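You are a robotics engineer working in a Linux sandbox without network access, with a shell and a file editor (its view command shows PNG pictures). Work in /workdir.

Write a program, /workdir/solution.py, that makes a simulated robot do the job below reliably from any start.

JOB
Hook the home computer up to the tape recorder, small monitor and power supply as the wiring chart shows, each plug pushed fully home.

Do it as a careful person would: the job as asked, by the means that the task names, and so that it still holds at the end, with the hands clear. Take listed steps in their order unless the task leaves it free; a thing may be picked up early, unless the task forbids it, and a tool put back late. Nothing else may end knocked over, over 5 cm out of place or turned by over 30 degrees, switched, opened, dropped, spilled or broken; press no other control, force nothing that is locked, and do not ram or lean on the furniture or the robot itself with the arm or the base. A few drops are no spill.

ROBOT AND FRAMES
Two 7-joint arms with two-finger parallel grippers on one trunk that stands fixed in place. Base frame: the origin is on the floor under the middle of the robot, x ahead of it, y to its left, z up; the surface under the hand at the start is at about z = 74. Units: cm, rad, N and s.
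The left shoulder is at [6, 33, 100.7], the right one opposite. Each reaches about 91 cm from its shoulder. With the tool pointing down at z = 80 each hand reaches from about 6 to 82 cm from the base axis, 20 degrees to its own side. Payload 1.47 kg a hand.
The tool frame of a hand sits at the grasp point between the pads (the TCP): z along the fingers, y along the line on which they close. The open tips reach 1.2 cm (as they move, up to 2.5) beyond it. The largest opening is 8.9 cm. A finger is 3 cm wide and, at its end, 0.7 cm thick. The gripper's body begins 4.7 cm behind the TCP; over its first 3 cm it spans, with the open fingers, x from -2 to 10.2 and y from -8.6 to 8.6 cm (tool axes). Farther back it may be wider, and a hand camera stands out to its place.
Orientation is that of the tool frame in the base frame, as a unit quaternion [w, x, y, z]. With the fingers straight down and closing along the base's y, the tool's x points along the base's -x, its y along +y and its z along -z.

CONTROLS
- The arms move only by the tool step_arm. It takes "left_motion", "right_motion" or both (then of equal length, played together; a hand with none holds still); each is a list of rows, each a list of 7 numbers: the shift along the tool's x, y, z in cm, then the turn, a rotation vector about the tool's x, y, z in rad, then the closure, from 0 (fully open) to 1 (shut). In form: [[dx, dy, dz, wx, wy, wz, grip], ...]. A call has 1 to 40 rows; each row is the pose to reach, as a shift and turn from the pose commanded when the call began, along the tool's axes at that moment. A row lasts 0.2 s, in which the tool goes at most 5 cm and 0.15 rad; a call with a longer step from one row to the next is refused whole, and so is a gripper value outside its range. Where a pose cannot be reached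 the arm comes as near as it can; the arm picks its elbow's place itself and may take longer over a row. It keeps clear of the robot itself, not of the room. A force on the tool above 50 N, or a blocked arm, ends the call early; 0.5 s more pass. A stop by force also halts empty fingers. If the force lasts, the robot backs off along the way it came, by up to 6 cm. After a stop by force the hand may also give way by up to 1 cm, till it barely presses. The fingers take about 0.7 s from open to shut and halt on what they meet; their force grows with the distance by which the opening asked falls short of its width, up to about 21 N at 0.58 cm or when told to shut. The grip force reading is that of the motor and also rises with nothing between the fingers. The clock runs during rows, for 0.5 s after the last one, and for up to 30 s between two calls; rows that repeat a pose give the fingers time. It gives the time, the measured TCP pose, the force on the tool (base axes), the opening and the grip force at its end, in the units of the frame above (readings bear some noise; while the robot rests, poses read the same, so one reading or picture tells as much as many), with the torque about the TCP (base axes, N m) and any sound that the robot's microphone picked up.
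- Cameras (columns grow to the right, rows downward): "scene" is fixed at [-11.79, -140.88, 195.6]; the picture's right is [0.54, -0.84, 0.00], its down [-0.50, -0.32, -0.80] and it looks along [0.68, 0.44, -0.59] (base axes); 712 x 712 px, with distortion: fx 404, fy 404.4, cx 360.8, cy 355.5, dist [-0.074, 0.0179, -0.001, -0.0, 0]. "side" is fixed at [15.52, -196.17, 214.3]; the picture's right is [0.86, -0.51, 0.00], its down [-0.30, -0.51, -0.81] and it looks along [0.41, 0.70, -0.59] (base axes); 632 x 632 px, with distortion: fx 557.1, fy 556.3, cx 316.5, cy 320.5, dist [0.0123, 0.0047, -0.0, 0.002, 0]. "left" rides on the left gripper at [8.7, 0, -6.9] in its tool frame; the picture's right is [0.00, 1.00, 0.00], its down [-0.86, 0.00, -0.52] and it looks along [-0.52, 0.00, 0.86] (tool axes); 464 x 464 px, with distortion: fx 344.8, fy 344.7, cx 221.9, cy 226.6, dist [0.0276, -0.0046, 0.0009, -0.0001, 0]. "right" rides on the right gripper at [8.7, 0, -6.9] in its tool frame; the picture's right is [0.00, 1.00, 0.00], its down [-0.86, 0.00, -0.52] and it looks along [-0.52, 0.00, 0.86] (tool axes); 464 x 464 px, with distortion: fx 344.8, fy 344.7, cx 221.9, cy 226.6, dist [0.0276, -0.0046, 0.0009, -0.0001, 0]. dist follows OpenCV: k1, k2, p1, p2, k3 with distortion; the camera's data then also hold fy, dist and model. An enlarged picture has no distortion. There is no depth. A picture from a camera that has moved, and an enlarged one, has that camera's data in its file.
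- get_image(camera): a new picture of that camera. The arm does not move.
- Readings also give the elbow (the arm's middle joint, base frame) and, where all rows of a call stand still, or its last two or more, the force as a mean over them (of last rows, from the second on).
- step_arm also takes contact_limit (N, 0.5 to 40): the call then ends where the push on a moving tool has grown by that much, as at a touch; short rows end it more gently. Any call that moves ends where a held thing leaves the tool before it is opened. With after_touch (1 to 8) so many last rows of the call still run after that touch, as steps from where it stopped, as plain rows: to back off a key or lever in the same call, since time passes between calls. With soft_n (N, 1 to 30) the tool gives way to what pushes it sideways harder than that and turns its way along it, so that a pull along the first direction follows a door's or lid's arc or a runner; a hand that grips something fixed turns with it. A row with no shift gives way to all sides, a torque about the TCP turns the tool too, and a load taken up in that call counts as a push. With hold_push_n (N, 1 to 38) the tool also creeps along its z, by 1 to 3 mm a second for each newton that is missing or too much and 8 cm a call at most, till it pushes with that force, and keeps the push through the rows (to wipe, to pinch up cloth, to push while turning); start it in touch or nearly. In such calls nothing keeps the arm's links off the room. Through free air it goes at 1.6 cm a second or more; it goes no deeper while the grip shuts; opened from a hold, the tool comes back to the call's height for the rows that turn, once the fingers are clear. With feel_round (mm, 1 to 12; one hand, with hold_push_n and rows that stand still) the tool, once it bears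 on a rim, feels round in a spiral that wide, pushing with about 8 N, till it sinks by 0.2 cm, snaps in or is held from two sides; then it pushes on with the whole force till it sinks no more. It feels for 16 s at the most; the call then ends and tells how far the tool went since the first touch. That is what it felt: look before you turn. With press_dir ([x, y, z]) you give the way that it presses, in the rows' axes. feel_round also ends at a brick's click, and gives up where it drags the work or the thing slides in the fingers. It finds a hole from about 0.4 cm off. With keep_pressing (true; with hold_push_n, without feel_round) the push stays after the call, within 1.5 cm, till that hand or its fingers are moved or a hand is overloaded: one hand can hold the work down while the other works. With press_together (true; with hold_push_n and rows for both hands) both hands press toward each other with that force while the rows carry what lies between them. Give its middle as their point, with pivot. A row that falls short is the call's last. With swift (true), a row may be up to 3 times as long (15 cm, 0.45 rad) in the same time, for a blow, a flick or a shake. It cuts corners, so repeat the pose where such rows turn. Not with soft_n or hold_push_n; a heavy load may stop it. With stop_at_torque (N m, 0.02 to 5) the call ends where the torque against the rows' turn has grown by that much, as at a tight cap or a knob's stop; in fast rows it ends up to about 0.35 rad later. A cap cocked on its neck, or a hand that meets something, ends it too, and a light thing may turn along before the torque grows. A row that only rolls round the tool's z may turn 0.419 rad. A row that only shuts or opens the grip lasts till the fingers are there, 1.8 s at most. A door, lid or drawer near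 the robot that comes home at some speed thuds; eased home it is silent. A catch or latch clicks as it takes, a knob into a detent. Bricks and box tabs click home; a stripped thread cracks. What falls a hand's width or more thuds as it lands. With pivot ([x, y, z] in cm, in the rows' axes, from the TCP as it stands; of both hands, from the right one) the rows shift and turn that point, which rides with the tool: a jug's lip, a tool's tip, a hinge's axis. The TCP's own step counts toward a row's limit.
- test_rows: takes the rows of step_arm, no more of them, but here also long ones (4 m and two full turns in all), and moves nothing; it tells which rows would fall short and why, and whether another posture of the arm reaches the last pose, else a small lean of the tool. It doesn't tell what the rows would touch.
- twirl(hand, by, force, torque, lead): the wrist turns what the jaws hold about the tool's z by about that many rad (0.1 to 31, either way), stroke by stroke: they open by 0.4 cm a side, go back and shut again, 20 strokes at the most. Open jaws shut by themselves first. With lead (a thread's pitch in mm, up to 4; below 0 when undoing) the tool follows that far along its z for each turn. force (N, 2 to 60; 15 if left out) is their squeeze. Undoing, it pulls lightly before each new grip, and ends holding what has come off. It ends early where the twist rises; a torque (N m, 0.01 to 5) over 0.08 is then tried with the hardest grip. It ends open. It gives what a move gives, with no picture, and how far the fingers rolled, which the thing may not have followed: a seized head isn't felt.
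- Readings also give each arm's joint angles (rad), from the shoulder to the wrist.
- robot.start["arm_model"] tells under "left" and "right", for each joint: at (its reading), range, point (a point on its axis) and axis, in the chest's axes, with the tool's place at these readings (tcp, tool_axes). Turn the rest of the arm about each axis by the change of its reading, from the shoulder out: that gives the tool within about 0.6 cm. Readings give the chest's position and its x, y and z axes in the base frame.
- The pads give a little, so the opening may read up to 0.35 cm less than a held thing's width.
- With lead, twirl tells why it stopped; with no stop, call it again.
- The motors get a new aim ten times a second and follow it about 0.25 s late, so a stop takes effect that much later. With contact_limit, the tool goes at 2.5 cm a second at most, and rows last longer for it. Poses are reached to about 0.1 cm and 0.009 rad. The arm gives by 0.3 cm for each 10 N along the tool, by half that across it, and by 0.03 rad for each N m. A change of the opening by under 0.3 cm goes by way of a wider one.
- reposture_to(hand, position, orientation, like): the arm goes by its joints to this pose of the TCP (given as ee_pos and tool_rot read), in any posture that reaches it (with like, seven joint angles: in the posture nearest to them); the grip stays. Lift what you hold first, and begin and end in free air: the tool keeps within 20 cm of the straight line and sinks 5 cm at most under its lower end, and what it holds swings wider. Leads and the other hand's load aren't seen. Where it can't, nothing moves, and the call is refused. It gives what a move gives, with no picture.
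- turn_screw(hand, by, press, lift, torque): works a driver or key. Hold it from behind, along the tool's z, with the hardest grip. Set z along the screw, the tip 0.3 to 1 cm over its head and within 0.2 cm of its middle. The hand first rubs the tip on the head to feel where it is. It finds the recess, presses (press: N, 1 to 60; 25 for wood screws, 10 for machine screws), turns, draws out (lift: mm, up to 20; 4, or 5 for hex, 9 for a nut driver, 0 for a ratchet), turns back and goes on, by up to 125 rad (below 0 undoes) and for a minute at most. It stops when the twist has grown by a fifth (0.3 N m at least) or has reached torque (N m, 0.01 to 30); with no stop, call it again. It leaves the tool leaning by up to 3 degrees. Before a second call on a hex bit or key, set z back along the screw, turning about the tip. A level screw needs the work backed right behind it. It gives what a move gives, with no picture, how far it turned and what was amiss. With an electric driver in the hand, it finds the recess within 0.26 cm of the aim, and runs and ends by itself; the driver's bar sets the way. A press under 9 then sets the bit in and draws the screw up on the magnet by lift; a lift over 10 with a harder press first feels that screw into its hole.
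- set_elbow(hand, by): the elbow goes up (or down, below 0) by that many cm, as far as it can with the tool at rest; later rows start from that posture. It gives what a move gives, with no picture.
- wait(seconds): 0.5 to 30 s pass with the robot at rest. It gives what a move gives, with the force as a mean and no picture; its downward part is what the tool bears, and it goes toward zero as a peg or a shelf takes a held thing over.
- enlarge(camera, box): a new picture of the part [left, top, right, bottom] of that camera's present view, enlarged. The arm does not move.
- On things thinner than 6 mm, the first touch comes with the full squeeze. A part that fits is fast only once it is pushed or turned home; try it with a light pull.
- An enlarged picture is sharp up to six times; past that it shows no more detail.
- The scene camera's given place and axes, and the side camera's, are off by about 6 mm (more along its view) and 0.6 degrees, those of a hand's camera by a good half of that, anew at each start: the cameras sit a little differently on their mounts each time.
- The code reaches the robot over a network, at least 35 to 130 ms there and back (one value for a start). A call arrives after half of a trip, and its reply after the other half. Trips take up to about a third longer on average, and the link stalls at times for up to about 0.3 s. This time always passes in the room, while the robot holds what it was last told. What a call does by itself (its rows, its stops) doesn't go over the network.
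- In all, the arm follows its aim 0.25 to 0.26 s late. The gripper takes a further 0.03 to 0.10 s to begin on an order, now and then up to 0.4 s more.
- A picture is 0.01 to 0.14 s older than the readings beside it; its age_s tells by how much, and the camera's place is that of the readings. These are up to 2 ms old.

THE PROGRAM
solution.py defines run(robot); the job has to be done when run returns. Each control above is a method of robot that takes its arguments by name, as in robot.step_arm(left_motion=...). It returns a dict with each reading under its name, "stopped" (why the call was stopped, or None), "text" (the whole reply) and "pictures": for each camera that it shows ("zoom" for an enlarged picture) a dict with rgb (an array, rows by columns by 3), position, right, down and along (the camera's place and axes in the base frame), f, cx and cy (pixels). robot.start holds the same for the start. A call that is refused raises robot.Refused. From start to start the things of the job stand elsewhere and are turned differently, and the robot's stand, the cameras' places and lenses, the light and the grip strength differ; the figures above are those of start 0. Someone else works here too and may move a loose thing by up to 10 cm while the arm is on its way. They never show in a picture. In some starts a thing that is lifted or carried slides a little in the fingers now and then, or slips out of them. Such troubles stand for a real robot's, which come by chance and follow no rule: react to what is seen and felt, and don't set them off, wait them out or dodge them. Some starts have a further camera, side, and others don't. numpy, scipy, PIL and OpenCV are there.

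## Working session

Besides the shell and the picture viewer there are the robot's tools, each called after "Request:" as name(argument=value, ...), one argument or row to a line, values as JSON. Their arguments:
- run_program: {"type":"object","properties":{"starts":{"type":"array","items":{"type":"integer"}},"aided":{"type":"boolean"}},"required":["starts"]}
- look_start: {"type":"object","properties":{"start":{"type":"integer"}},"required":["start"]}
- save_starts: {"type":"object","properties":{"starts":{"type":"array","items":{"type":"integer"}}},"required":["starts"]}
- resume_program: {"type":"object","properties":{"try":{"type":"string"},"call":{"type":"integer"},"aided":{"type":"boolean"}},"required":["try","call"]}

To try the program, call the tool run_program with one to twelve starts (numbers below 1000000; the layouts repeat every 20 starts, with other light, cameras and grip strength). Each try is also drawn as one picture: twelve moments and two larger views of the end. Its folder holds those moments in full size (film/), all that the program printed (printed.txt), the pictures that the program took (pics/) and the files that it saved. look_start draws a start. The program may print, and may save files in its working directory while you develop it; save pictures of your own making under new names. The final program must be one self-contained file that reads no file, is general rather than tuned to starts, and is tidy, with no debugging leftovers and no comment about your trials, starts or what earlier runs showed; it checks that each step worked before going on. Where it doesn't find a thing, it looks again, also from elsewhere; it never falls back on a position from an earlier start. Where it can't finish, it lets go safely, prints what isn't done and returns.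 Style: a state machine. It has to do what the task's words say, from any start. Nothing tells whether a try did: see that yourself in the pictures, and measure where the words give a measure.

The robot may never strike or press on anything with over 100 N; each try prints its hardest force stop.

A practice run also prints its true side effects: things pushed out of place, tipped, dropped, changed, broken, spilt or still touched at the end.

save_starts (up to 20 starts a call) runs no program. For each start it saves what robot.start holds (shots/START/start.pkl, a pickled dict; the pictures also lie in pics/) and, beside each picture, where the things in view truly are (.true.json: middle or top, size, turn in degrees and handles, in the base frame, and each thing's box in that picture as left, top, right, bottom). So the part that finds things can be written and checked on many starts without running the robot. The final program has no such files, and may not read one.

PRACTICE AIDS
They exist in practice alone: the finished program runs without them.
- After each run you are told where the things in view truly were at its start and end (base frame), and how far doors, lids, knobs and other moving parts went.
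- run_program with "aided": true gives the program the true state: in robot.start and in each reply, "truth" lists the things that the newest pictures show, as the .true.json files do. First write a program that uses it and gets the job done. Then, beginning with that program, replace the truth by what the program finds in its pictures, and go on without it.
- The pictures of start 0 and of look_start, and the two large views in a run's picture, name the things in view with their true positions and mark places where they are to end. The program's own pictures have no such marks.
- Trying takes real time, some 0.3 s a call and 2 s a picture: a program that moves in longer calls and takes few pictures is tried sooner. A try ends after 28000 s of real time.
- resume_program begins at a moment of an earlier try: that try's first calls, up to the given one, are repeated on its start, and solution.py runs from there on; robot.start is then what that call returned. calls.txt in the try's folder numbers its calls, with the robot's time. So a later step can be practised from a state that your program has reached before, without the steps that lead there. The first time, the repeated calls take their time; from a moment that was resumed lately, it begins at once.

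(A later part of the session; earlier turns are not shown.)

```bash
cd /workdir && ls && cat mk.sh && wc -l src/*.py && cat src/90_job.py
```

```text
dev
final.py
final_v011.py
mk.sh
pics
runs
shots
solution.py
src
src_v010
start0
view
#!/bin/bash
cd /workdir
python3 - "$@" <<'PY'
import glob,sys
s='\n\n\n'.join(open(f).read().strip('\n') for f in sorted(glob.glob('src/*.py')))+'\n'
open('final.py','w').write(s)
if 'final' not in sys.argv: s+=open('dev/footer.py').read()
open('solution.py','w').write(s)
compile(s,'solution.py','exec'); print(len(s.split('\n')),'lines')
PY
   49 src/00_head.py
   67 src/10_geometry.py
   87 src/20_arm.py
  129 src/30_views.py
   86 src/40_shapes.py
  232 src/50_finding.py
  117 src/60_hand.py
  179 src/70_scene.py
  165 src/80_planning.py
  454 src/90_job.py
 1565 total
# --------------------------------------------------------------------------- the job

class State(Enum):
    FIRST_LOOK = auto()
    SURVEY = auto()
    TOUCH_TABLE = auto()
    CHOOSE = auto()
    APPROACH = auto()
    GRASP = auto()
    CARRY = auto()
    AIM = auto()
    PUSH = auto()
    RELEASE = auto()
    VERIFY = auto()
    RESEAT = auto()
    LAY_DOWN = auto()
    FINAL_CHECK = auto()
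    REVISIT = auto()
    FINISH = auto()
    DONE = auto()


MOST_ATTEMPTS = 20
ATTEMPTS_IN_A_ROW = 5
SEARCH_OFFSETS = [(0, 0), (0, 0.2), (0, -0.2), (0.2, 0), (-0.2, 0), (0, 0.4), (0, -0.4)]
SNAG_FORCE = 4.0


class Job:
    """The state machine. Each state is the method of its name, and returns the state to follow."""

    def __init__(self, robot):
        self.robot, self.readings = robot, dict(robot.start)
        self.hands = [Hand(robot, name, self.readings) for name in ("left", "right")]
        self.scene = Scene(ROUGH_TABLE_HEIGHT)
        self.planner = Planner(self.scene, self.hands)
        self.table_touched = self.surveyed = self.checked = False
        self.attempts, self.firm_pushes, self.barred = Counter(), Counter(), defaultdict(set)
        self.pushed_with, self.home, self.unsure = {}, set(), []
        self.link = self.plan = self.plug = self.held = self.held_as_seen = None
        self.levelling = 0.0

    def run(self):
        state = State.FIRST_LOOK
        while state is not State.DONE:
            try:
                state = getattr(self, state.name.lower())()
            except self.robot.Refused as refusal:
                print(f"A call was refused: {refusal}")
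                state = State.DONE if state is State.FINISH else State.FINISH

    # ---- helpers

    @property
    def hand(self):
        return self.plan.hand

    @property
    def socket(self):
        return self.scene.socket(self.link)

    @property
    def gripping(self):
        """Whether the fingers are shut on any part of a plug."""
        return self.hand.closure == 1 and self.hand.opening > 0.7

    @property
    def holding(self):
        """Whether the fingers are shut squarely on a plug's body."""
        return self.gripping and 1.1 < self.hand.opening < 1.6

    def rise(self, hand):
        """Draw a low hand up and back from the devices."""
        missing = self.scene.table + HIGH - 1 - hand.aim.p[2]
        if missing > 0:
            lifted = hand.aim.shifted(min(missing, 5) * UP)
            hand.move(lifted, hand.aim.shifted([-3 if hand.aim.p[0] > 36 else 0, 0, missing + 1]), stride=2.0)

    def travel(self, hand, goal, joints=None):
        """Take an empty hand through free air to goal. Tells whether it got there."""
        self.rise(hand)
        joints = self.planner.posture(hand, goal) if joints is None else joints
        route = None if joints is None else self.planner.route(hand, goal, joints)
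        return route is not None and all(hand.swing(*stop) for stop in route)

    def park(self, hand):
        place = self.planner.parking(hand)
        return norm(hand.pose.p - place.p) < 3 or self.travel(hand, place)

    def come_over(self, goal):
        """Bring the planned hand high over goal, in the planned posture. Tells whether it got there."""
        hand, high = self.hand, goal.shifted(HIGH * UP)
        self.park(self.planner.other(hand))
        self.rise(hand)
        if abs(hand.opening - self.plan.grip.opening) > 0.2:
            self.let_go()
        return self.travel(hand, high, hand.arm.solve(high, self.plan.lean, hand.joints))

    def go_down(self, goal):
        """Lower the fingers round a plug and shut them, unless they land on something high.

        A plug that rolls as they shut lifts them; it is then gripped once more.
        """
        hand = self.hand
        if hand.move(goal.shifted(1.5 * UP), goal, stride=0.6, rest=1, guard=6):
            hand.settle(goal, 0.1)
        elif 0.15 < hand.pose.p[2] - goal.p[2] < 0.8:
            hand.move(hand.aim.shifted(-0.25 * UP), rest=1)
        landed = hand.pose.p[2]
        if landed - goal.p[2] < 0.8:
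            hand.set_opening(0)
        if self.holding and hand.pose.p[2] > landed + 0.1:
            hand.set_opening(2.0)
            hand.set_opening(0)

    def let_go(self):
        self.hand.set_opening(self.plan.grip.opening)

    def look_round(self, rounds):
        """Visit viewpoints along the row, and give the views from each: the whole, and two halves enlarged."""
        for back, tilt, aside in VIEWPOINTS[:rounds]:
            for hand, y in zip((self.hands[0], self.hands[1], self.hands[1]), (23, -15, -35)):
                row = self.scene.row()
                place = [max(32, row[0] - back), min(row[1] + y + aside, self.scene.wall - 15), self.scene.table + 26]
                other = self.planner.other(hand)
                if abs(other.pose.p[1] - place[1]) < 28:
                    self.park(other)
                if not self.travel(hand, tool_pose(place, radians(tilt))):
                    continue
                if hand.opening < FULL_OPENING - 0.1:
                    hand.set_opening(FULL_OPENING)
                picture = hand.picture()
                hand.calibrate(picture)
                halves = [hand.zoom([row[0] - 2, place[1] + dy, self.scene.table + SOCKET_HEIGHT], 13) for dy in (10, -10)]
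                yield hand, [hand.view(picture), *halves]

    def look_here(self):
        """See how the devices stand and the plugs lie under the hand."""
        view = self.hand.look()
        self.scene.track_devices([view])
        self.scene.note_plugs(view, set(PINS) - {self.link.colour})
        self.scene.note_plugs(view, [self.link.colour], fading=9.0)

    def look_again(self):
        self.rise(self.hand)
        self.look_here()
        return State.CHOOSE

    def plugged_links(self, hand, view, links):
        """Those of the links whose socket is in this view of the hand's camera, with a plug right in it."""
        plugged = set()
        for link in (link for link in links if link.device in self.scene.devices):
            socket = self.scene.socket(link)
            if view.shows(socket.apply([[0, 0, 0], [-3, 0, 0]])).all():
                plug = seated_plug(hand.zoom(socket.apply([-1.2, 0, 0]), 3.2), socket, link.colour)
                if plug is not None and (socket.p - plug.p) @ socket.R[:, 0] < 0.65:
                    plugged.add(link)
        return plugged

    def precedence(self, link):
        """Power last, failing links later, a lead's ends in order, and no lead hung over a loose plug."""
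        return (link.label == "POWER", self.attempts[link] // ATTEMPTS_IN_A_ROW,
                self.scene.empty_links(link.colour).index(link), int(10 * self.scene.overhang(link)))

    def note_hold(self, plug):
        """Note how the plug sits in the fingers. Tells whether it can go into its socket so.

        The hand will lean back to level a drooping plug. It cannot lean toward the device, so a plug
        that points up is levelled by raising the hand once its pin is in the hole.
        """
        to_tool, pin = self.hand.pose.inverse(), PINS[self.link.colour][0]
        axes = attitude(plug.yaw, min(plug.pitch, 0))
        self.held_as_seen = to_tool @ plug
        self.held = to_tool @ Pose(plug.apply([pin, 0, 0]) - pin * axes[:, 0], axes)
        self.levelling = (pin - GRIP_MIDDLE) * np.sin(max(plug.pitch, 0))
        hull = (self.socket @ self.held.inverse()).apply(gripper_hull(1.4))
        return abs(plug.pitch) < radians(12) and self.scene.gap(hull) > 0

    def before_socket(self, gap, rise):
        """The tool's pose that holds the pin's tip this far before its socket and this far above it."""
        return self.socket @ Pose([-PINS[self.link.colour][0] - gap, 0, rise], np.eye(3)) @ self.held.inverse()

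    def press(self, end, entered=False):
        """Advance by small steps toward end and past the snap. Tells whether the pin met no rim.

        The tool is held to the line, but gives way a little to what guides the pin. A device may
        slide till the rail behind it takes the push.
        """
        hand, link, axes, pin = self.hand, self.link, self.socket.R, PINS[self.link.colour][0]
        give, touched_at, snapped_at = np.zeros(3), None, None
        for _ in range(30):
            along = (hand.pose.p - end.p) @ axes[:, 0]
            rise = 0.0 if entered else self.levelling * np.clip((pin + along) / 0.6, 0, 1)
            on_line = end.shifted(axes @ (give + [along, 0, rise]))
            hand.move(hand.corrected(on_line, 0.9).shifted((0.25 if snapped_at is None else 0.15) * axes[:, 0]), rest=2)
            depth, force = pin + (hand.pose.p - end.p) @ axes[:, 0], hand.force @ axes
            if touched_at is None and -force[0] > 2.2:
                touched_at = depth
            if snapped_at is None and "snap" in self.readings["text"]:
                snapped_at = depth
                self.home.add(link)
            elif snapped_at is not None:
                if -force[0] > 11 or depth > snapped_at + 0.25:
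                    break
            elif -force[0] > 7 and not entered and depth < 0.5 and (depth < 0.1 or depth < touched_at + 0.12):
                return False
            elif -force[0] > 18 or depth > pin + 3:
                self.firm_pushes[link] += 1
                break
            if not self.holding:
                break
            give = np.clip(give + np.where(np.abs(force) > 2, force, 0) * 0.015, [0, -0.4, -0.4], [0, 0.4, 0.08])
        return True

    # ---- states

    def first_look(self):
        """Take a rough idea of the row from the pictures given at the start."""
        for hand in self.hands:
            picture = self.readings["pictures"][hand.name]
            hand.calibrate(picture)
            view = hand.view(picture)
            self.scene.find_devices([view])
            self.scene.note_wall(view)
        return State.SURVEY

    def survey(self):
        """Look from one place after another till the devices and the plugs still needed are found."""
        scene, self.surveyed = self.scene, True
        wanted, least = (PINS, 3) if self.link is None else ([self.link.colour], 1)
        for count, (hand, views) in enumerate(self.look_round(len(VIEWPOINTS)), 1):
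            scene.find_devices(views)
            scene.note_wall(views[0])
            overlooked = self.plugged_links(hand, views[0], set(self.pushed_with) - scene.filled)
            scene.filled |= overlooked
            self.unsure += overlooked
            scene.note_plugs(views[0], [colour for colour in PINS if scene.empty_links(colour)])
            if count >= least and all(scene.knows(colour) for colour in wanted):
                break
        if "computer" not in scene.devices:
            return State.FINISH
        return State.CHOOSE if self.table_touched or "monitor" not in scene.devices else State.TOUCH_TABLE

    def touch_table(self):
        """Feel the table's height, on which all that the cameras tell depends."""
        self.table_touched, hand, heights = True, self.hands[1], []
        hand.set_opening(0)
        for place in self.planner.bare_places()[:3]:
            down = tool_pose(place + (FINGER_REACH + 0.3) * UP, radians(14))
            if not self.travel(hand, down.shifted(HIGH * UP)):
                continue
            if hand.move(down.shifted(1.2 * UP), guard=8):
                hand.move(down.shifted(-2 * UP), stride=0.15, guard=4)
            heights.append(hand.pose.apply(fingertips(0))[:, 2].min())
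            if abs(heights[-1] - self.scene.table) < 0.2:
                break
        self.rise(hand)
        if heights and abs(min(heights) - self.scene.table) > 0.2:
            self.scene.reset(min(heights))
            return State.SURVEY
        return State.CHOOSE

    def choose(self):
        """Take the next link of the chart and the loose plug that suits it, and plan how to join them."""
        if self.unsure:
            self.link = self.unsure.pop()
            return State.REVISIT
        links = [link for link in CHART if link not in self.scene.filled and self.attempts[link] < MOST_ATTEMPTS]
        if not links:
            return State.FINISH if self.checked else State.FINAL_CHECK
        link = self.link = min(links, key=self.precedence)
        if not self.scene.knows(link.colour) and not self.surveyed:
            return State.SURVEY
        self.surveyed = False
        self.attempts[link] += 1
        self.plug = self.scene.plug_for(link)
        plan = self.plug and self.planner.plan(link, self.plug, self.barred[link], self.attempts[link])
        if plan is not None:
            self.plan = plan
            return State.APPROACH
        if self.plug is not None and not self.barred[link]:
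            self.scene.doubt_plug(link.colour, self.plug)
        self.barred[link].clear()
        self.attempts[link] += 2
        return State.CHOOSE

    def approach(self):
        """Come over the plug, and see that it still lies where it was."""
        goal = self.plug @ self.plan.grip.tool()
        if not self.come_over(goal):
            self.barred[self.link].add((self.hand.name, self.plan.lean))
            return State.CHOOSE
        self.hand.move(goal.shifted(HOVER * UP), rest=1)
        self.look_here()
        for seen in self.scene.plugs[self.link.colour]:
            if same_plug(seen.pose, self.plug) and abs(wrap(seen.pose.yaw - self.plug.yaw)) < radians(15):
                self.plug = seen.pose
                return State.GRASP
        return State.CHOOSE

    def grasp(self):
        """Measure the plug from close by, grip it, and see how it sits in the fingers."""
        hand, grip, colour, scene = self.hand, self.plan.grip, self.link.colour, self.scene
        hand.move((self.plug @ grip.tool()).shifted(2.5 * UP), rest=1, guard=6)
        plug, match = refit_plug(hand.zoom(self.plug.apply([-1.2, 0, 0]), 3.2), colour, self.plug, [0.15, 0.12, 0, 0.05, 0, 0])
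        scene.forget_plug(colour, self.plug)
        if match > 0.2:
            self.plug = plug
        elif not scene.doubts(colour, self.plug):
            scene.doubt_plug(colour, self.plug)
            return self.look_again()
        goal = self.plug @ grip.tool()
        self.go_down(goal)
        if not self.holding:
            self.barred[self.link].add(grip)
            scene.doubt_plug(colour, self.plug)
        if not (self.holding and self.plan.direct) or hand.pose.p[2] - goal.p[2] > 0.42 - 0.6 * grip.tilt:
            return State.LAY_DOWN
        tool, squared = hand.pose, grip.held().R
        expected = tool @ Pose(tool.inverse().apply(self.plug.apply([-1.4, 0, 0])) * [1, 0, 1] + 1.4 * squared[:, 0], squared)
        plug, match = gripped_plug(hand.zoom(self.plug.apply([-1.2, 0, 0]), 3.0), colour, expected, scene.table)
        return State.CARRY if match > 0.22 and self.note_hold(plug) else State.LAY_DOWN

    def carry(self):
        """Bring the plug to just before and below its socket, where the camera shows both."""
        hand, link = self.hand, self.link
        lifted = hand.aim.shifted((SOCKET_HEIGHT + 2) * UP)
        if not (hand.move(lifted, self.before_socket(4.0, 2.6), stride=1.0, rest=1, guard=SNAG_FORCE) and self.holding):
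            return State.LAY_DOWN
        self.scene.track_devices([hand.look()], [link.device])
        arrived = hand.move(self.before_socket(1.5, -0.7), stride=0.7, rest=1, guard=SNAG_FORCE)
        if self.holding and not arrived:
            self.scene.trust[link.device] = 0.0
        return State.AIM if self.holding and arrived else State.LAY_DOWN

    def aim(self):
        """Measure the socket and the plug, which may have slid in the fingers, in one picture."""
        hand, link, socket = self.hand, self.link, self.socket
        view = hand.zoom((socket.p + (hand.pose @ self.held).apply([-2.5, 0, 0])) / 2, 3.6)
        place = find_socket(view, socket, link.colour)
        if place is None:
            self.scene.trust[link.device] = 0.0
            return State.LAY_DOWN
        self.scene.shift(link.device, place - socket.p)
        plug, match = held_plug(view, link.colour, hand.pose @ self.held_as_seen)
        return State.PUSH if match > 0.24 and self.note_hold(plug) else State.LAY_DOWN

    def push(self):
        """Push the plug in; where its pin meets the rim, draw back and try a little to one side."""
        hand, socket = self.hand, self.socket
        self.pushed_with[self.link] = self.plan
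        for left, up in SEARCH_OFFSETS:
            end = (socket @ self.held.inverse()).shifted(socket.R @ [0, left, up])
            start = end.shifted(-(PINS[self.link.colour][0] + 0.3) * socket.R[:, 0])
            hand.move(start, stride=0.5, rest=1)
            hand.settle(start, 0.06)
            if self.press(end) or not self.holding:
                return State.RELEASE
            hand.move(hand.pose.shifted(-0.5 * socket.R[:, 0]))
        return State.LAY_DOWN

    def release(self):
        """Ease off the push, open, and lift the fingers clear of the plug."""
        hand, axis = self.hand, self.socket.R[:, 0]
        hand.move(hand.pose, rest=1)
        self.scene.shift(self.link.device, axis * max(0.0, ((hand.pose @ self.held).p - self.socket.p) @ axis))
        self.let_go()
        hand.move(hand.aim.shifted(-0.6 * axis), hand.aim.shifted(-0.6 * axis + 5 * UP), stride=1.5, rest=1)
        self.checked = False
        return State.VERIFY

    def verify(self):
        """See that the plug sits in its socket. It is home if it snapped, or yields to no further push."""
        link, scene = self.link, self.scene
        scene.filled.add(link)
        self.look_here()
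        socket = self.socket
        view = self.hand.zoom(socket.apply([-1.2, 0, 0]), 3.2)
        self.plug = seated_plug(view, socket, link.colour)
        if self.firm_pushes[link] >= 3:
            self.home.add(link)
        if self.plug is None and find_socket(view, socket, link.colour) is not None:
            self.home.discard(link)
        if self.plug is not None and (socket.p - self.plug.p) @ socket.R[:, 0] > 0.75:
            self.home.discard(link)
        if link in self.home:
            print(f"The {link.colour} plug is in the {link.device}'s {link.label} socket.")
            return State.CHOOSE
        self.attempts[link] += 1
        if self.plug is None:
            scene.filled.remove(link)
            self.firm_pushes[link] = 0
            return self.look_again()
        return State.RESEAT if self.attempts[link] < MOST_ATTEMPTS + 3 else State.CHOOSE

    def reseat(self):
        """Grip a plug anew that sticks in its socket but is not home, and push again."""
        hand, axis = self.hand, self.socket.R[:, 0]
        self.go_down((self.plug @ self.plan.grip.held().inverse()).shifted(-0.3 * UP))
        self.held = hand.pose.inverse() @ self.plug
        if self.holding:
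            self.press(hand.pose.shifted(axis * ((self.socket.p - self.plug.p) @ axis)), entered=True)
        return State.RELEASE

    def lay_down(self):
        """Lay the plug on the open table, to take it anew; if its lead snags, where it is."""
        hand = self.hand
        goal = self.planner.laying_pose(self.plan.place, self.plug, self.plan.grip)
        if self.gripping:
            back = hand.aim.shifted(-0.5 * heading(self.plan.place.yaw))
            lifted = back.shifted((goal.p[2] + (4.5 if self.holding else 1.5) - back.p[2]) * UP)
            over = goal.shifted((lifted.p[2] - goal.p[2]) * UP)
            hand.move(back, lifted, over, goal.shifted(0.8 * UP), stride=1.0, guard=SNAG_FORCE)
        if self.gripping:
            hand.move(Pose([*hand.aim.p[:2], goal.p[2] + 0.1], hand.aim.R), stride=0.3, guard=SNAG_FORCE)
        self.let_go()
        return self.look_again()

    def final_check(self):
        """Look along the row once more, and go back to any socket in which no plug is seen."""
        self.checked, unseen = True, set(self.scene.filled)
        for hand, views in self.look_round(2):
            self.scene.find_devices(views)
            unseen -= self.plugged_links(hand, views[0], unseen)
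            if not unseen:
                break
        self.unsure = [link for link in unseen if self.attempts[link] < MOST_ATTEMPTS]
        return State.CHOOSE

    def revisit(self):
        """Come over a socket again, with the hand and the posture that put its plug in."""
        self.plan = self.pushed_with[self.link]
        goal = self.socket @ self.plan.grip.held().inverse()
        if not self.come_over(goal.shifted(-5 * self.socket.R[:, 0])):
            return State.CHOOSE
        self.hand.move(goal.shifted(5 * UP - 1.5 * self.socket.R[:, 0]), rest=1, guard=6)
        return State.VERIFY

    def finish(self):
        """Let go, take the hands away, and tell what is left undone."""
        missing = [link for link in CHART if link not in self.scene.filled & self.home]
        for link in missing:
            print(f"Not done: the {link.colour} plug into the {link.device}'s {link.label} socket.")
        if not missing:
            print("All plugs are home.")
        for hand in self.hands:
            if hand.closure == 1:
                hand.set_opening(3.0)
            self.rise(hand)
        return State.DONE


def run(robot):
    Job(robot).run()
```

```bash
cd /workdir && cat src/00_head.py src/10_geometry.py src/20_arm.py src/30_views.py src/40_shapes.py
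```

```text
"""Wires the home computer to the tape recorder, the monitor and the power supply.

The hand cameras find the devices and the plugs by fitting their outlines to the pictures. Each plug
is gripped from above and behind, shown to the camera together with its socket, and pushed in by
small corrected steps till it snaps home. Units are cm, rad and N.
"""
import itertools
from collections import Counter, defaultdict, namedtuple
from enum import Enum, auto

import cv2
import numpy as np
from numpy import radians
from numpy.linalg import norm
from scipy.spatial.transform import Rotation

# The wiring chart.
Link = namedtuple("Link", "colour device label")
CHART = [Link("white", "recorder", "EAR"), Link("white", "computer", "EAR"),
         Link("red", "recorder", "MIC"), Link("red", "computer", "MIC"),
         Link("yellow", "computer", "VIDEO"), Link("yellow", "monitor", "VIDEO"),
         Link("black", "computer", "POWER")]

# The devices: width, depth and height, and how far left of the front's middle each socket lies.
DEVICES = {"recorder": (14.0, 21.5, 6.0), "computer": (30.0, 20.5, 6.0), "monitor": (21.0, 21.0, 21.0)}
SOCKETS = {"recorder": {"MIC": 3.0, "EAR": -3.0},
           "computer": {"EAR": 10.5, "MIC": 3.5, "VIDEO": -3.5, "POWER": -10.5},
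           "monitor": {"VIDEO": 6.0}}
SOCKET_HEIGHT = 3.0
RING_RADIUS = 0.75

# The plugs: length and radius of each pin; place and radius of the rims of the body and the boot.
PINS = {"white": (1.4, 0.175), "red": (1.4, 0.175), "yellow": (1.0, 0.225), "black": (1.0, 0.275)}
BODY = [(0.0, 0.71), (-2.35, 0.71), (-2.85, 0.5)]
BOOT = [(-2.75, 0.42), (-3.8, 0.28)]
AXIS_HEIGHT = 0.6

# The robot.
ROUGH_TABLE_HEIGHT = 74.0
WORK_AREA = ((15.0, -50.0), (85.0, 65.0))
NEAREST_WALL = 49.0
FULL_OPENING = 8.87
FINGER_REACH = 2.5
FINGER_HALF_WIDTH = 1.5
FOREARM_OFFSET = 8.0
LINK_RADIUS = 6.0
LOWEST_ELBOW = 108.0


# --------------------------------------------------------------------------- geometry

UP = np.array([0.0, 0.0, 1.0])
FINGERS_DOWN = np.diag([-1.0, 1.0, -1.0])


def turn(vector):
    """Rotation matrix of a rotation vector."""
    return cv2.Rodrigues(np.asarray(vector, float))[0]


def turn_vector(matrix):
    return Rotation.from_matrix(matrix).as_rotvec()


def attitude(yaw=0.0, pitch=0.0, roll=0.0):
    """Axes whose x heads along yaw, is raised by pitch and has the frame rolled about it."""
    return turn([0, 0, yaw]) @ turn([0, -pitch, 0]) @ turn([roll, 0, 0])


def heading(yaw):
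    return np.array([np.cos(yaw), np.sin(yaw), 0.0])


def wrap(angle):
    return (angle + np.pi) % (2 * np.pi) - np.pi


class Pose:
    """A place and a set of axes (the columns of R)."""

    def __init__(self, p, R):
        self.p, self.R = np.array(p, float), np.array(R, float)

    def __matmul__(self, other):
        return Pose(self.apply(other.p), self.R @ other.R)

    def apply(self, points):
        return np.asarray(points, float) @ self.R.T + self.p

    def inverse(self):
        return Pose(-self.R.T @ self.p, self.R.T)

    def shifted(self, by):
        return Pose(self.p + by, self.R)

    def line_to(self, goal, stride, swing=0.12):
        """Evenly spaced poses up to goal, at most stride (cm) and swing (rad) apart."""
        spin = turn_vector(self.R.T @ goal.R)
        n = int(max(1, np.ceil(norm(goal.p - self.p) / stride), np.ceil(norm(spin) / swing)))
        return [Pose(self.p + (goal.p - self.p) * k / n, self.R @ turn(spin * k / n))
                for k in range(1, n + 1)]

    @property
    def yaw(self):
        return np.arctan2(self.R[1, 0], self.R[0, 0])

    @property
    def pitch(self):
        return np.arcsin(np.clip(self.R[2, 0], -1, 1))


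def tool_pose(p, tilt, yaw=0.0, roll=0.0):
    """Fingers down, their tips swung forward by tilt, the camera on the near side."""
    return Pose(p, attitude(yaw, 0.0, roll) @ attitude(pitch=tilt) @ FINGERS_DOWN)


# --------------------------------------------------------------------------- arm model

class ArmModel:
    """Kinematics of one arm, to foresee its joint limits and where its links will be."""

    def __init__(self, model, chest, side):
        self.side = side
        self.zero = np.array(model["at"])
        self.limits = np.array(model["range"])
        self.points = chest.apply(model["point"])
        axes = np.array(model["axis"]) @ chest.R.T
        self.axes = axes / norm(axes, axis=1, keepdims=True)
        self.tool = chest @ Pose(model["tcp"], np.array(model["tool_axes"]).T)

    def frames(self, joints):
        """A point on each joint's axis, the axes, and the tool's pose."""
        points, axes = np.empty((7, 3)), np.empty((7, 3))
        R, p = np.eye(3), np.zeros(3)
        for i in range(7):
            points[i], axes[i] = R @ self.points[i] + p, R @ self.axes[i]
            R = R @ turn(self.axes[i] * (joints[i] - self.zero[i]))
            p = points[i] - R @ self.points[i]
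        return points, axes, Pose(p, R) @ self.tool

    @staticmethod
    def lean(points):
        """Angle of the elbow out of the upright plane through shoulder and wrist, left positive."""
        reach, elbow = points[4] - points[0], points[3] - points[0]
        left = np.cross(UP, reach)
        return np.arctan2(elbow @ left * norm(reach), elbow @ np.cross(reach, left))

    def _linearise(self, joints, goal):
        points, axes, tool = self.frames(joints)
        jacobian = np.vstack([np.cross(axes, tool.p - points).T / 100, axes.T])
        miss = np.r_[(goal.p - tool.p) / 100, cv2.Rodrigues(goal.R @ tool.R.T)[0].ravel()]
        return jacobian, miss, points, axes

    def solve(self, goal, lean, present):
        """Joint angles that reach goal with the elbow at this lean, or None.

        The shoulder has two ways to hold the arm alike; it stays in the way of the present posture.
        """
        inward = -self.side * np.sign(lean)
        joints = np.array([-0.9 * inward, -0.6, 0.9 * inward, 2.3, 0.6 * inward, 0.8, 2.8 * inward])
        for _ in range(40):
            jacobian, miss, points, axes = self._linearise(joints, goal)
            now, slope = self.lean(points), np.zeros(7)
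            for i in range(4):
                moved = points.copy()
                moved[i + 1:] += 1e-4 * np.cross(axes[i], points[i + 1:] - points[i])
                slope[i] = wrap(self.lean(moved) - now) / 1e-4
            jacobian, miss = np.vstack([jacobian, 0.3 * slope]), np.r_[miss, 0.3 * wrap(lean - now)]
            if norm(miss) < 2e-4:
                if abs(present[1]) > 0.6 and present[1] * joints[1] < 0:
                    joints[:3] = joints[:3] * [1, -1, 1] + [np.pi, 0, np.pi]
                return wrap(joints - self.limits.mean(1)) + self.limits.mean(1)
            step = np.linalg.solve(jacobian.T @ jacobian + 1e-5 * np.eye(7), jacobian.T @ miss)
            joints += step * min(1.0, 0.4 / np.abs(step).max())
        return None

    def follow(self, joints, goals):
        """The postures passed on straight lines through goals with least joint motion, or None."""
        postures, here = [np.array(joints, float)], self.frames(joints)[2]
        for goal in goals:
            for pose in here.line_to(goal, 2.5):
                joints = postures[-1].copy()
                for _ in range(3):
                    jacobian, miss = self._linearise(joints, pose)[:2]
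                    joints += jacobian.T @ np.linalg.solve(jacobian @ jacobian.T + 1e-5 * np.eye(6), miss)
                if norm(miss) > 0.01:
                    return None
                postures.append(joints)
            here = goal
        return postures

    def spare(self, joints):
        """How far a posture is from the joints' limits: 1 is ample, 0 is at a limit."""
        left = np.minimum(joints - self.limits[:, 0], self.limits[:, 1] - joints)
        return min(np.delete(left, 3).min() / 0.4, (self.limits[3, 1] - joints[3]) / 0.25, (joints[3] - 0.6) / 0.5)

    def links(self, joints):
        """Points along the middle of the arm from the elbow to the wrist, and the tool's pose."""
        points, axes, tool = self.frames(joints)
        forearm = points[3] + self.side * (FOREARM_OFFSET * axes[3] - np.outer([0, 10, 20], axes[4]))
        return np.vstack([points[3], forearm, points[4]]), tool


# --------------------------------------------------------------------------- pictures

def pick(image, pixels):
    """The image's values at these (column, row) places; zero outside it."""
    grid = pixels.reshape(-1, pixels.shape[-2], 2).astype(np.float32)
    return cv2.remap(image, grid, None, cv2.INTER_LINEAR).reshape(pixels.shape[:-1] + image.shape[2:])


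class View:
    """A picture, freed of distortion and held as log colours, with the camera that took it."""

    def __init__(self, picture):
        self.camera = Pose(picture["position"], np.array([picture[k] for k in ("right", "down", "along")]).T)
        self.focal, self.centre = picture["f"], np.array([picture["cx"], picture["cy"]])
        rgb = np.asarray(picture["rgb"], np.float32)
        if "dist" in picture:
            given, ideal = (np.array([[self.focal, 0, self.centre[0]], [0, fy, self.centre[1]], [0, 0, 1]])
                            for fy in (picture.get("fy", self.focal), self.focal))
            maps = cv2.initUndistortRectifyMap(given, np.array(picture["dist"], float), None, ideal,
                                               rgb.shape[1::-1], cv2.CV_32FC1)
            rgb = cv2.remap(rgb, *maps, cv2.INTER_CUBIC, borderMode=cv2.BORDER_REPLICATE)
        self.colours = np.log(np.maximum(rgb, 0) + 10)
        self.clear = np.ones(rgb.shape[:2], np.float32)
        self._slopes = {}

    def project(self, points):
        seen = (np.asarray(points, float) - self.camera.p) @ self.camera.R
        return self.focal * seen[..., :2] / np.maximum(seen[..., 2:], 0.1) + self.centre

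    def at_height(self, pixels, z):
        """Where the rays through these pixels meet the level plane at z."""
        flat = (np.asarray(pixels, float) - self.centre) / self.focal
        rays = np.concatenate([flat, np.ones_like(flat[..., :1])], -1) @ self.camera.R.T
        return self.camera.p + rays * (z - self.camera.p[2]) / np.minimum(rays[..., 2:], -1e-3)

    def scale(self, point):
        """Pixels to the centimetre at this point."""
        return self.focal / max((point - self.camera.p) @ self.camera.R[:, 2], 1.0)

    def colour_at(self, points):
        return pick(self.colours, self.project(points))

    def shows(self, points):
        return pick(self.clear, self.project(points)) > 0.99

    def cover(self, corners):
        """Mark as hidden what lies behind the convex body with these corners."""
        hull = cv2.convexHull(np.round(self.project(corners)).astype(np.int32))
        cv2.fillConvexPoly(self.clear, hull, 0.0)

    def edge_strength(self, points, directions, blur):
        """From 0 to 1: how plainly an edge runs through each point in its direction."""
        sigma = max(0.7, round(blur, 1))
        if sigma not in self._slopes:
            smooth = cv2.GaussianBlur(self.colours, (0, 0), sigma)
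            self._slopes[sigma] = [cv2.Sobel(smooth, cv2.CV_32F, dx, 1 - dx) * (sigma + 0.5) / 8 for dx in (1, 0)]
        pixels = self.project(points)
        way = self.project(points + 0.01 * directions) - pixels
        way /= norm(way, axis=-1, keepdims=True) + 1e-9
        sx, sy = (pick(slope, pixels) for slope in self._slopes[sigma])
        across = norm(sx * way[..., 1:] - sy * way[..., :1], axis=-1)
        along = norm(sx * way[..., :1] + sy * way[..., 1:], axis=-1)
        strength = np.maximum(across - along, 0)
        return strength / (strength + 0.25)


def line(a, b, spacing, weight=1.0):
    """Points of an outline along a straight edge, as rows of place, direction and weight."""
    a, b = np.array(a, float), np.array(b, float)
    n = max(2, int(norm(b - a) / spacing))
    places = a + np.outer((np.arange(n) + 0.5) / n, b - a)
    return np.c_[places, np.tile((b - a) / norm(b - a), (n, 1)), np.full(n, weight)]


def arc(centre, u, v, angles, weight=1.0):
    """Points of an outline along a circle with the radii u and v."""
    cos, sin = np.cos(angles)[:, None], np.sin(angles)[:, None]
    u, v = np.array(u, float), np.array(v, float)
    return np.c_[centre + cos * u + sin * v, (cos * v - sin * u) / norm(u), np.full(len(angles), weight)]


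def box(low, high):
    return np.array(list(itertools.product(*zip(low, high))), float)


def fit(views, outline, guess, spread, blurs):
    """The pose near guess at which an outline lies best on the edges in the views, and how well.

    outline(eye) gives the edges seen from a place in the thing's own frame. spread is the leeway in
    x, y, z, yaw, pitch and roll, and blurs (cm) lead the search from coarse to fine.
    """
    spread = np.array(spread, float)
    free = np.flatnonzero(spread)
    random = np.random.default_rng(0)

    def poses(trials):
        values = np.zeros((len(trials), 6))
        values[:, free] = trials * spread[free]
        turns = Rotation.from_euler("ZYX", values[:, 3:] * [1, -1, 1]).as_matrix()
        return guess.apply(values[:, :3]), guess.R @ turns

    def match(trials, parts, blur):
        places, axes = poses(trials)
        total, weight = np.zeros(len(trials)), 1e-9
        for view, edges in parts:
            points = places[:, None] + edges[:, :3] @ axes.transpose(0, 2, 1)
            directions = edges[:, 3:6] @ axes.transpose(0, 2, 1)
            total += view.edge_strength(points, directions, blur * view.scale(guess.p)) @ edges[:, 6]
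            weight += edges[:, 6].sum()
        return total / weight

    mean, scatter, pose, parts = np.zeros(len(free)), np.eye(len(free)), guess, []
    for blur in blurs:
        parts = [(view, outline(pose.inverse().apply(view.camera.p))) for view in views]
        parts = [(view, edges[view.shows(pose.apply(edges[:, :3]))]) for view, edges in parts]
        parts = [(view, edges) for view, edges in parts if len(edges) >= 8]
        if not parts:
            return guess, 0.0
        for _ in range(2 + len(free)):
            trials = random.multivariate_normal(mean, scatter, 60 + 40 * len(free))
            merit = match(trials, parts, blur) - 0.004 * (trials ** 2).sum(1)
            best = trials[np.argsort(-merit)[:len(trials) // 8]]
            scatter = (best - mean).T @ (best - mean) / len(best) + 1e-5 * np.eye(len(free))
            mean = best.mean(0)
        scatter *= 3
        pose = Pose(*(value[0] for value in poses(mean[None])))
    return pose, float(match(mean[None], parts, blurs[-1])[0])


# --------------------------------------------------------------------------- shapes

def finger_outline(_eye):
    """The tips of the fully open fingers, in the tool's frame."""
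    return np.vstack([part for side in (1, -1) for part in (
        line([1.5, side * 5.26, -0.45], [1.5, side * 5.26, 0.95], 0.15),
        line([1.5, side * 5.16, 1.05], [1.5, side * 4.66, 1.05], 0.06),
        line([1.2, side * 4.46, 1.0], [-1.1, side * 4.46, 1.0], 0.25),
        line([-1.38, side * 4.46, 0.6], [-1.38, side * 4.46, -1.6], 0.2))])


def plug_outline(colour, eye, with_pin=True):
    """A plug seen from eye. Its frame lies in the front of its six-sided body, x along the pin."""
    angles = radians(np.arange(0, 420, 60))
    front, shoulder, rear = (np.c_[np.full(7, x), radius * np.cos(angles), radius * np.sin(angles)] for x, radius in BODY)
    flank, taper = (np.sum(np.cross(b - a, np.roll(a, -1, 0) - a) * (eye - a), 1)[:6] > 0
                    for a, b in ((front, shoulder), (shoulder, rear)))
    parts = []
    for k in range(6):
        for a, b, faces, spacing in ((front, shoulder, flank, 0.25), (shoulder, rear, taper, 0.1)):
            if faces[k - 1] or faces[k]:
                parts.append(line(a[k], b[k], spacing, 0.5 if faces[k - 1] and faces[k] else 1.0))
        for rim, shown in ((front, flank[k] or eye[0] > 0), (shoulder, flank[k] != taper[k]), (rear, flank[k] and taper[k])):
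            if shown:
                parts.append(line(rim[k], rim[k + 1], 0.1))
    side = np.cross([1, 0, 0], eye)
    side /= norm(side)
    top = np.cross(side, [1, 0, 0])
    parts += [line(*([x, 0, 0] + radius * out for x, radius in BOOT), 0.15) for out in (side, -side)]
    parts += [arc([x, 0, 0], radius * side, radius * top, radians(np.arange(15, 180, 25)), 0.7) for x, radius in BOOT]
    if with_pin:
        length, radius = PINS[colour]
        tip = np.array([length - radius, 0, 0])
        ahead = np.cross(eye - tip, side)
        pin = np.vstack([line(radius * out, tip + radius * out, 0.15) for out in (side, -side)]
                        + [arc(tip, radius * side, radius * ahead / norm(ahead), radians(np.arange(10, 180, 20)))])
        over_body = pin[:, :3] + (eye - pin[:, :3]) * (pin[:, :1] / np.maximum(pin[:, :1] - eye[0], 0.1))
        parts.append(pin[over_body @ top > 0.68])
    return np.vstack(parts)


def ring_outline(pin_radius):
    """The hole and the collar of a socket, in the socket's frame."""
    return np.vstack([arc(np.zeros(3), [0, radius, 0], [0, 0, radius], radians(np.arange(0, 360, 12)))
                      for radius in (pin_radius + 0.045, RING_RADIUS)])


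def face_outline(name, filled=()):
    """A device's front. Its frame lies on the table under the middle of the front, x inward."""
    width, _, height = DEVICES[name]
    side, low, high = width / 2 - 0.1, 0.4, height - 0.35
    parts = [line([0, -side + 0.5, z], [0, side - 0.5, z], 0.6) for z in (low, high)]
    parts += [line([0.1, y, low + 0.4], [0.1, y, high - 0.3], 0.4) for y in (-side, side)]
    if name == "monitor":
        corners = [[0, y, z] for y, z in ((-8.9, 6.5), (8.9, 6.5), (8.9, 19.6), (-8.9, 19.6))]
        parts += [line(corners[k - 1], corners[k], 0.6) for k in range(4)]
    for label, y in SOCKETS[name].items():
        if label not in filled:
            parts += [arc([0, y, SOCKET_HEIGHT], [0, radius, 0], [0, 0, radius], np.arange(8) * np.pi / 4)
                      for radius in (0.27, RING_RADIUS)]
    return np.vstack(parts)


def finger_corners(opening):
    """For each finger, the corners of two bodies that enclose it and its linkage, in the tool's frame."""
    tip = 2.6 - 1.4 * (opening / FULL_OPENING) ** 3
    inner = opening / 2 - 0.15
    return [np.vstack(body) * [1, side, 1] for side in (1, -1) for body in (
        [box([-1.6, inner, tip - 4.5], [1.6, inner + 1.3, tip])],
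        [box([-1.6, inner, tip - 4.5], [1.6, inner + 2.0, tip - 2.8]), box([-1.6, 1.5, -5], [1.6, inner + 5, -4])])]


def fingertips(opening):
    """The outer corners of the fingers' ends, in the tool's frame."""
    return box([-FINGER_HALF_WIDTH, -opening / 2 - 0.8, FINGER_REACH], [FINGER_HALF_WIDTH, opening / 2 + 0.8, FINGER_REACH])


def gripper_hull(opening):
    """Points on the outside of the gripper, in the tool's frame: fingers, knuckles, body, camera."""
    finger, knuckle = opening / 2 + 0.8, 5.3 + 0.37 * opening
    bodies = [([-1.5, -finger, -1.0], [1.5, finger, FINGER_REACH]), ([-1.5, -knuckle, -7.7], [1.5, knuckle, -3.5]),
              ([-2.5, -5.3, -15.0], [2.5, 5.3, -7.7]), ([-5.5, -2.5, -12.5], [-3.2, 2.5, -8.3]),
              ([2.5, -2.5, -10.0], [10.2, 2.5, -4.7])]
    return np.vstack([list(itertools.product(*np.linspace(low, high, 3).T)) for low, high in bodies])
```

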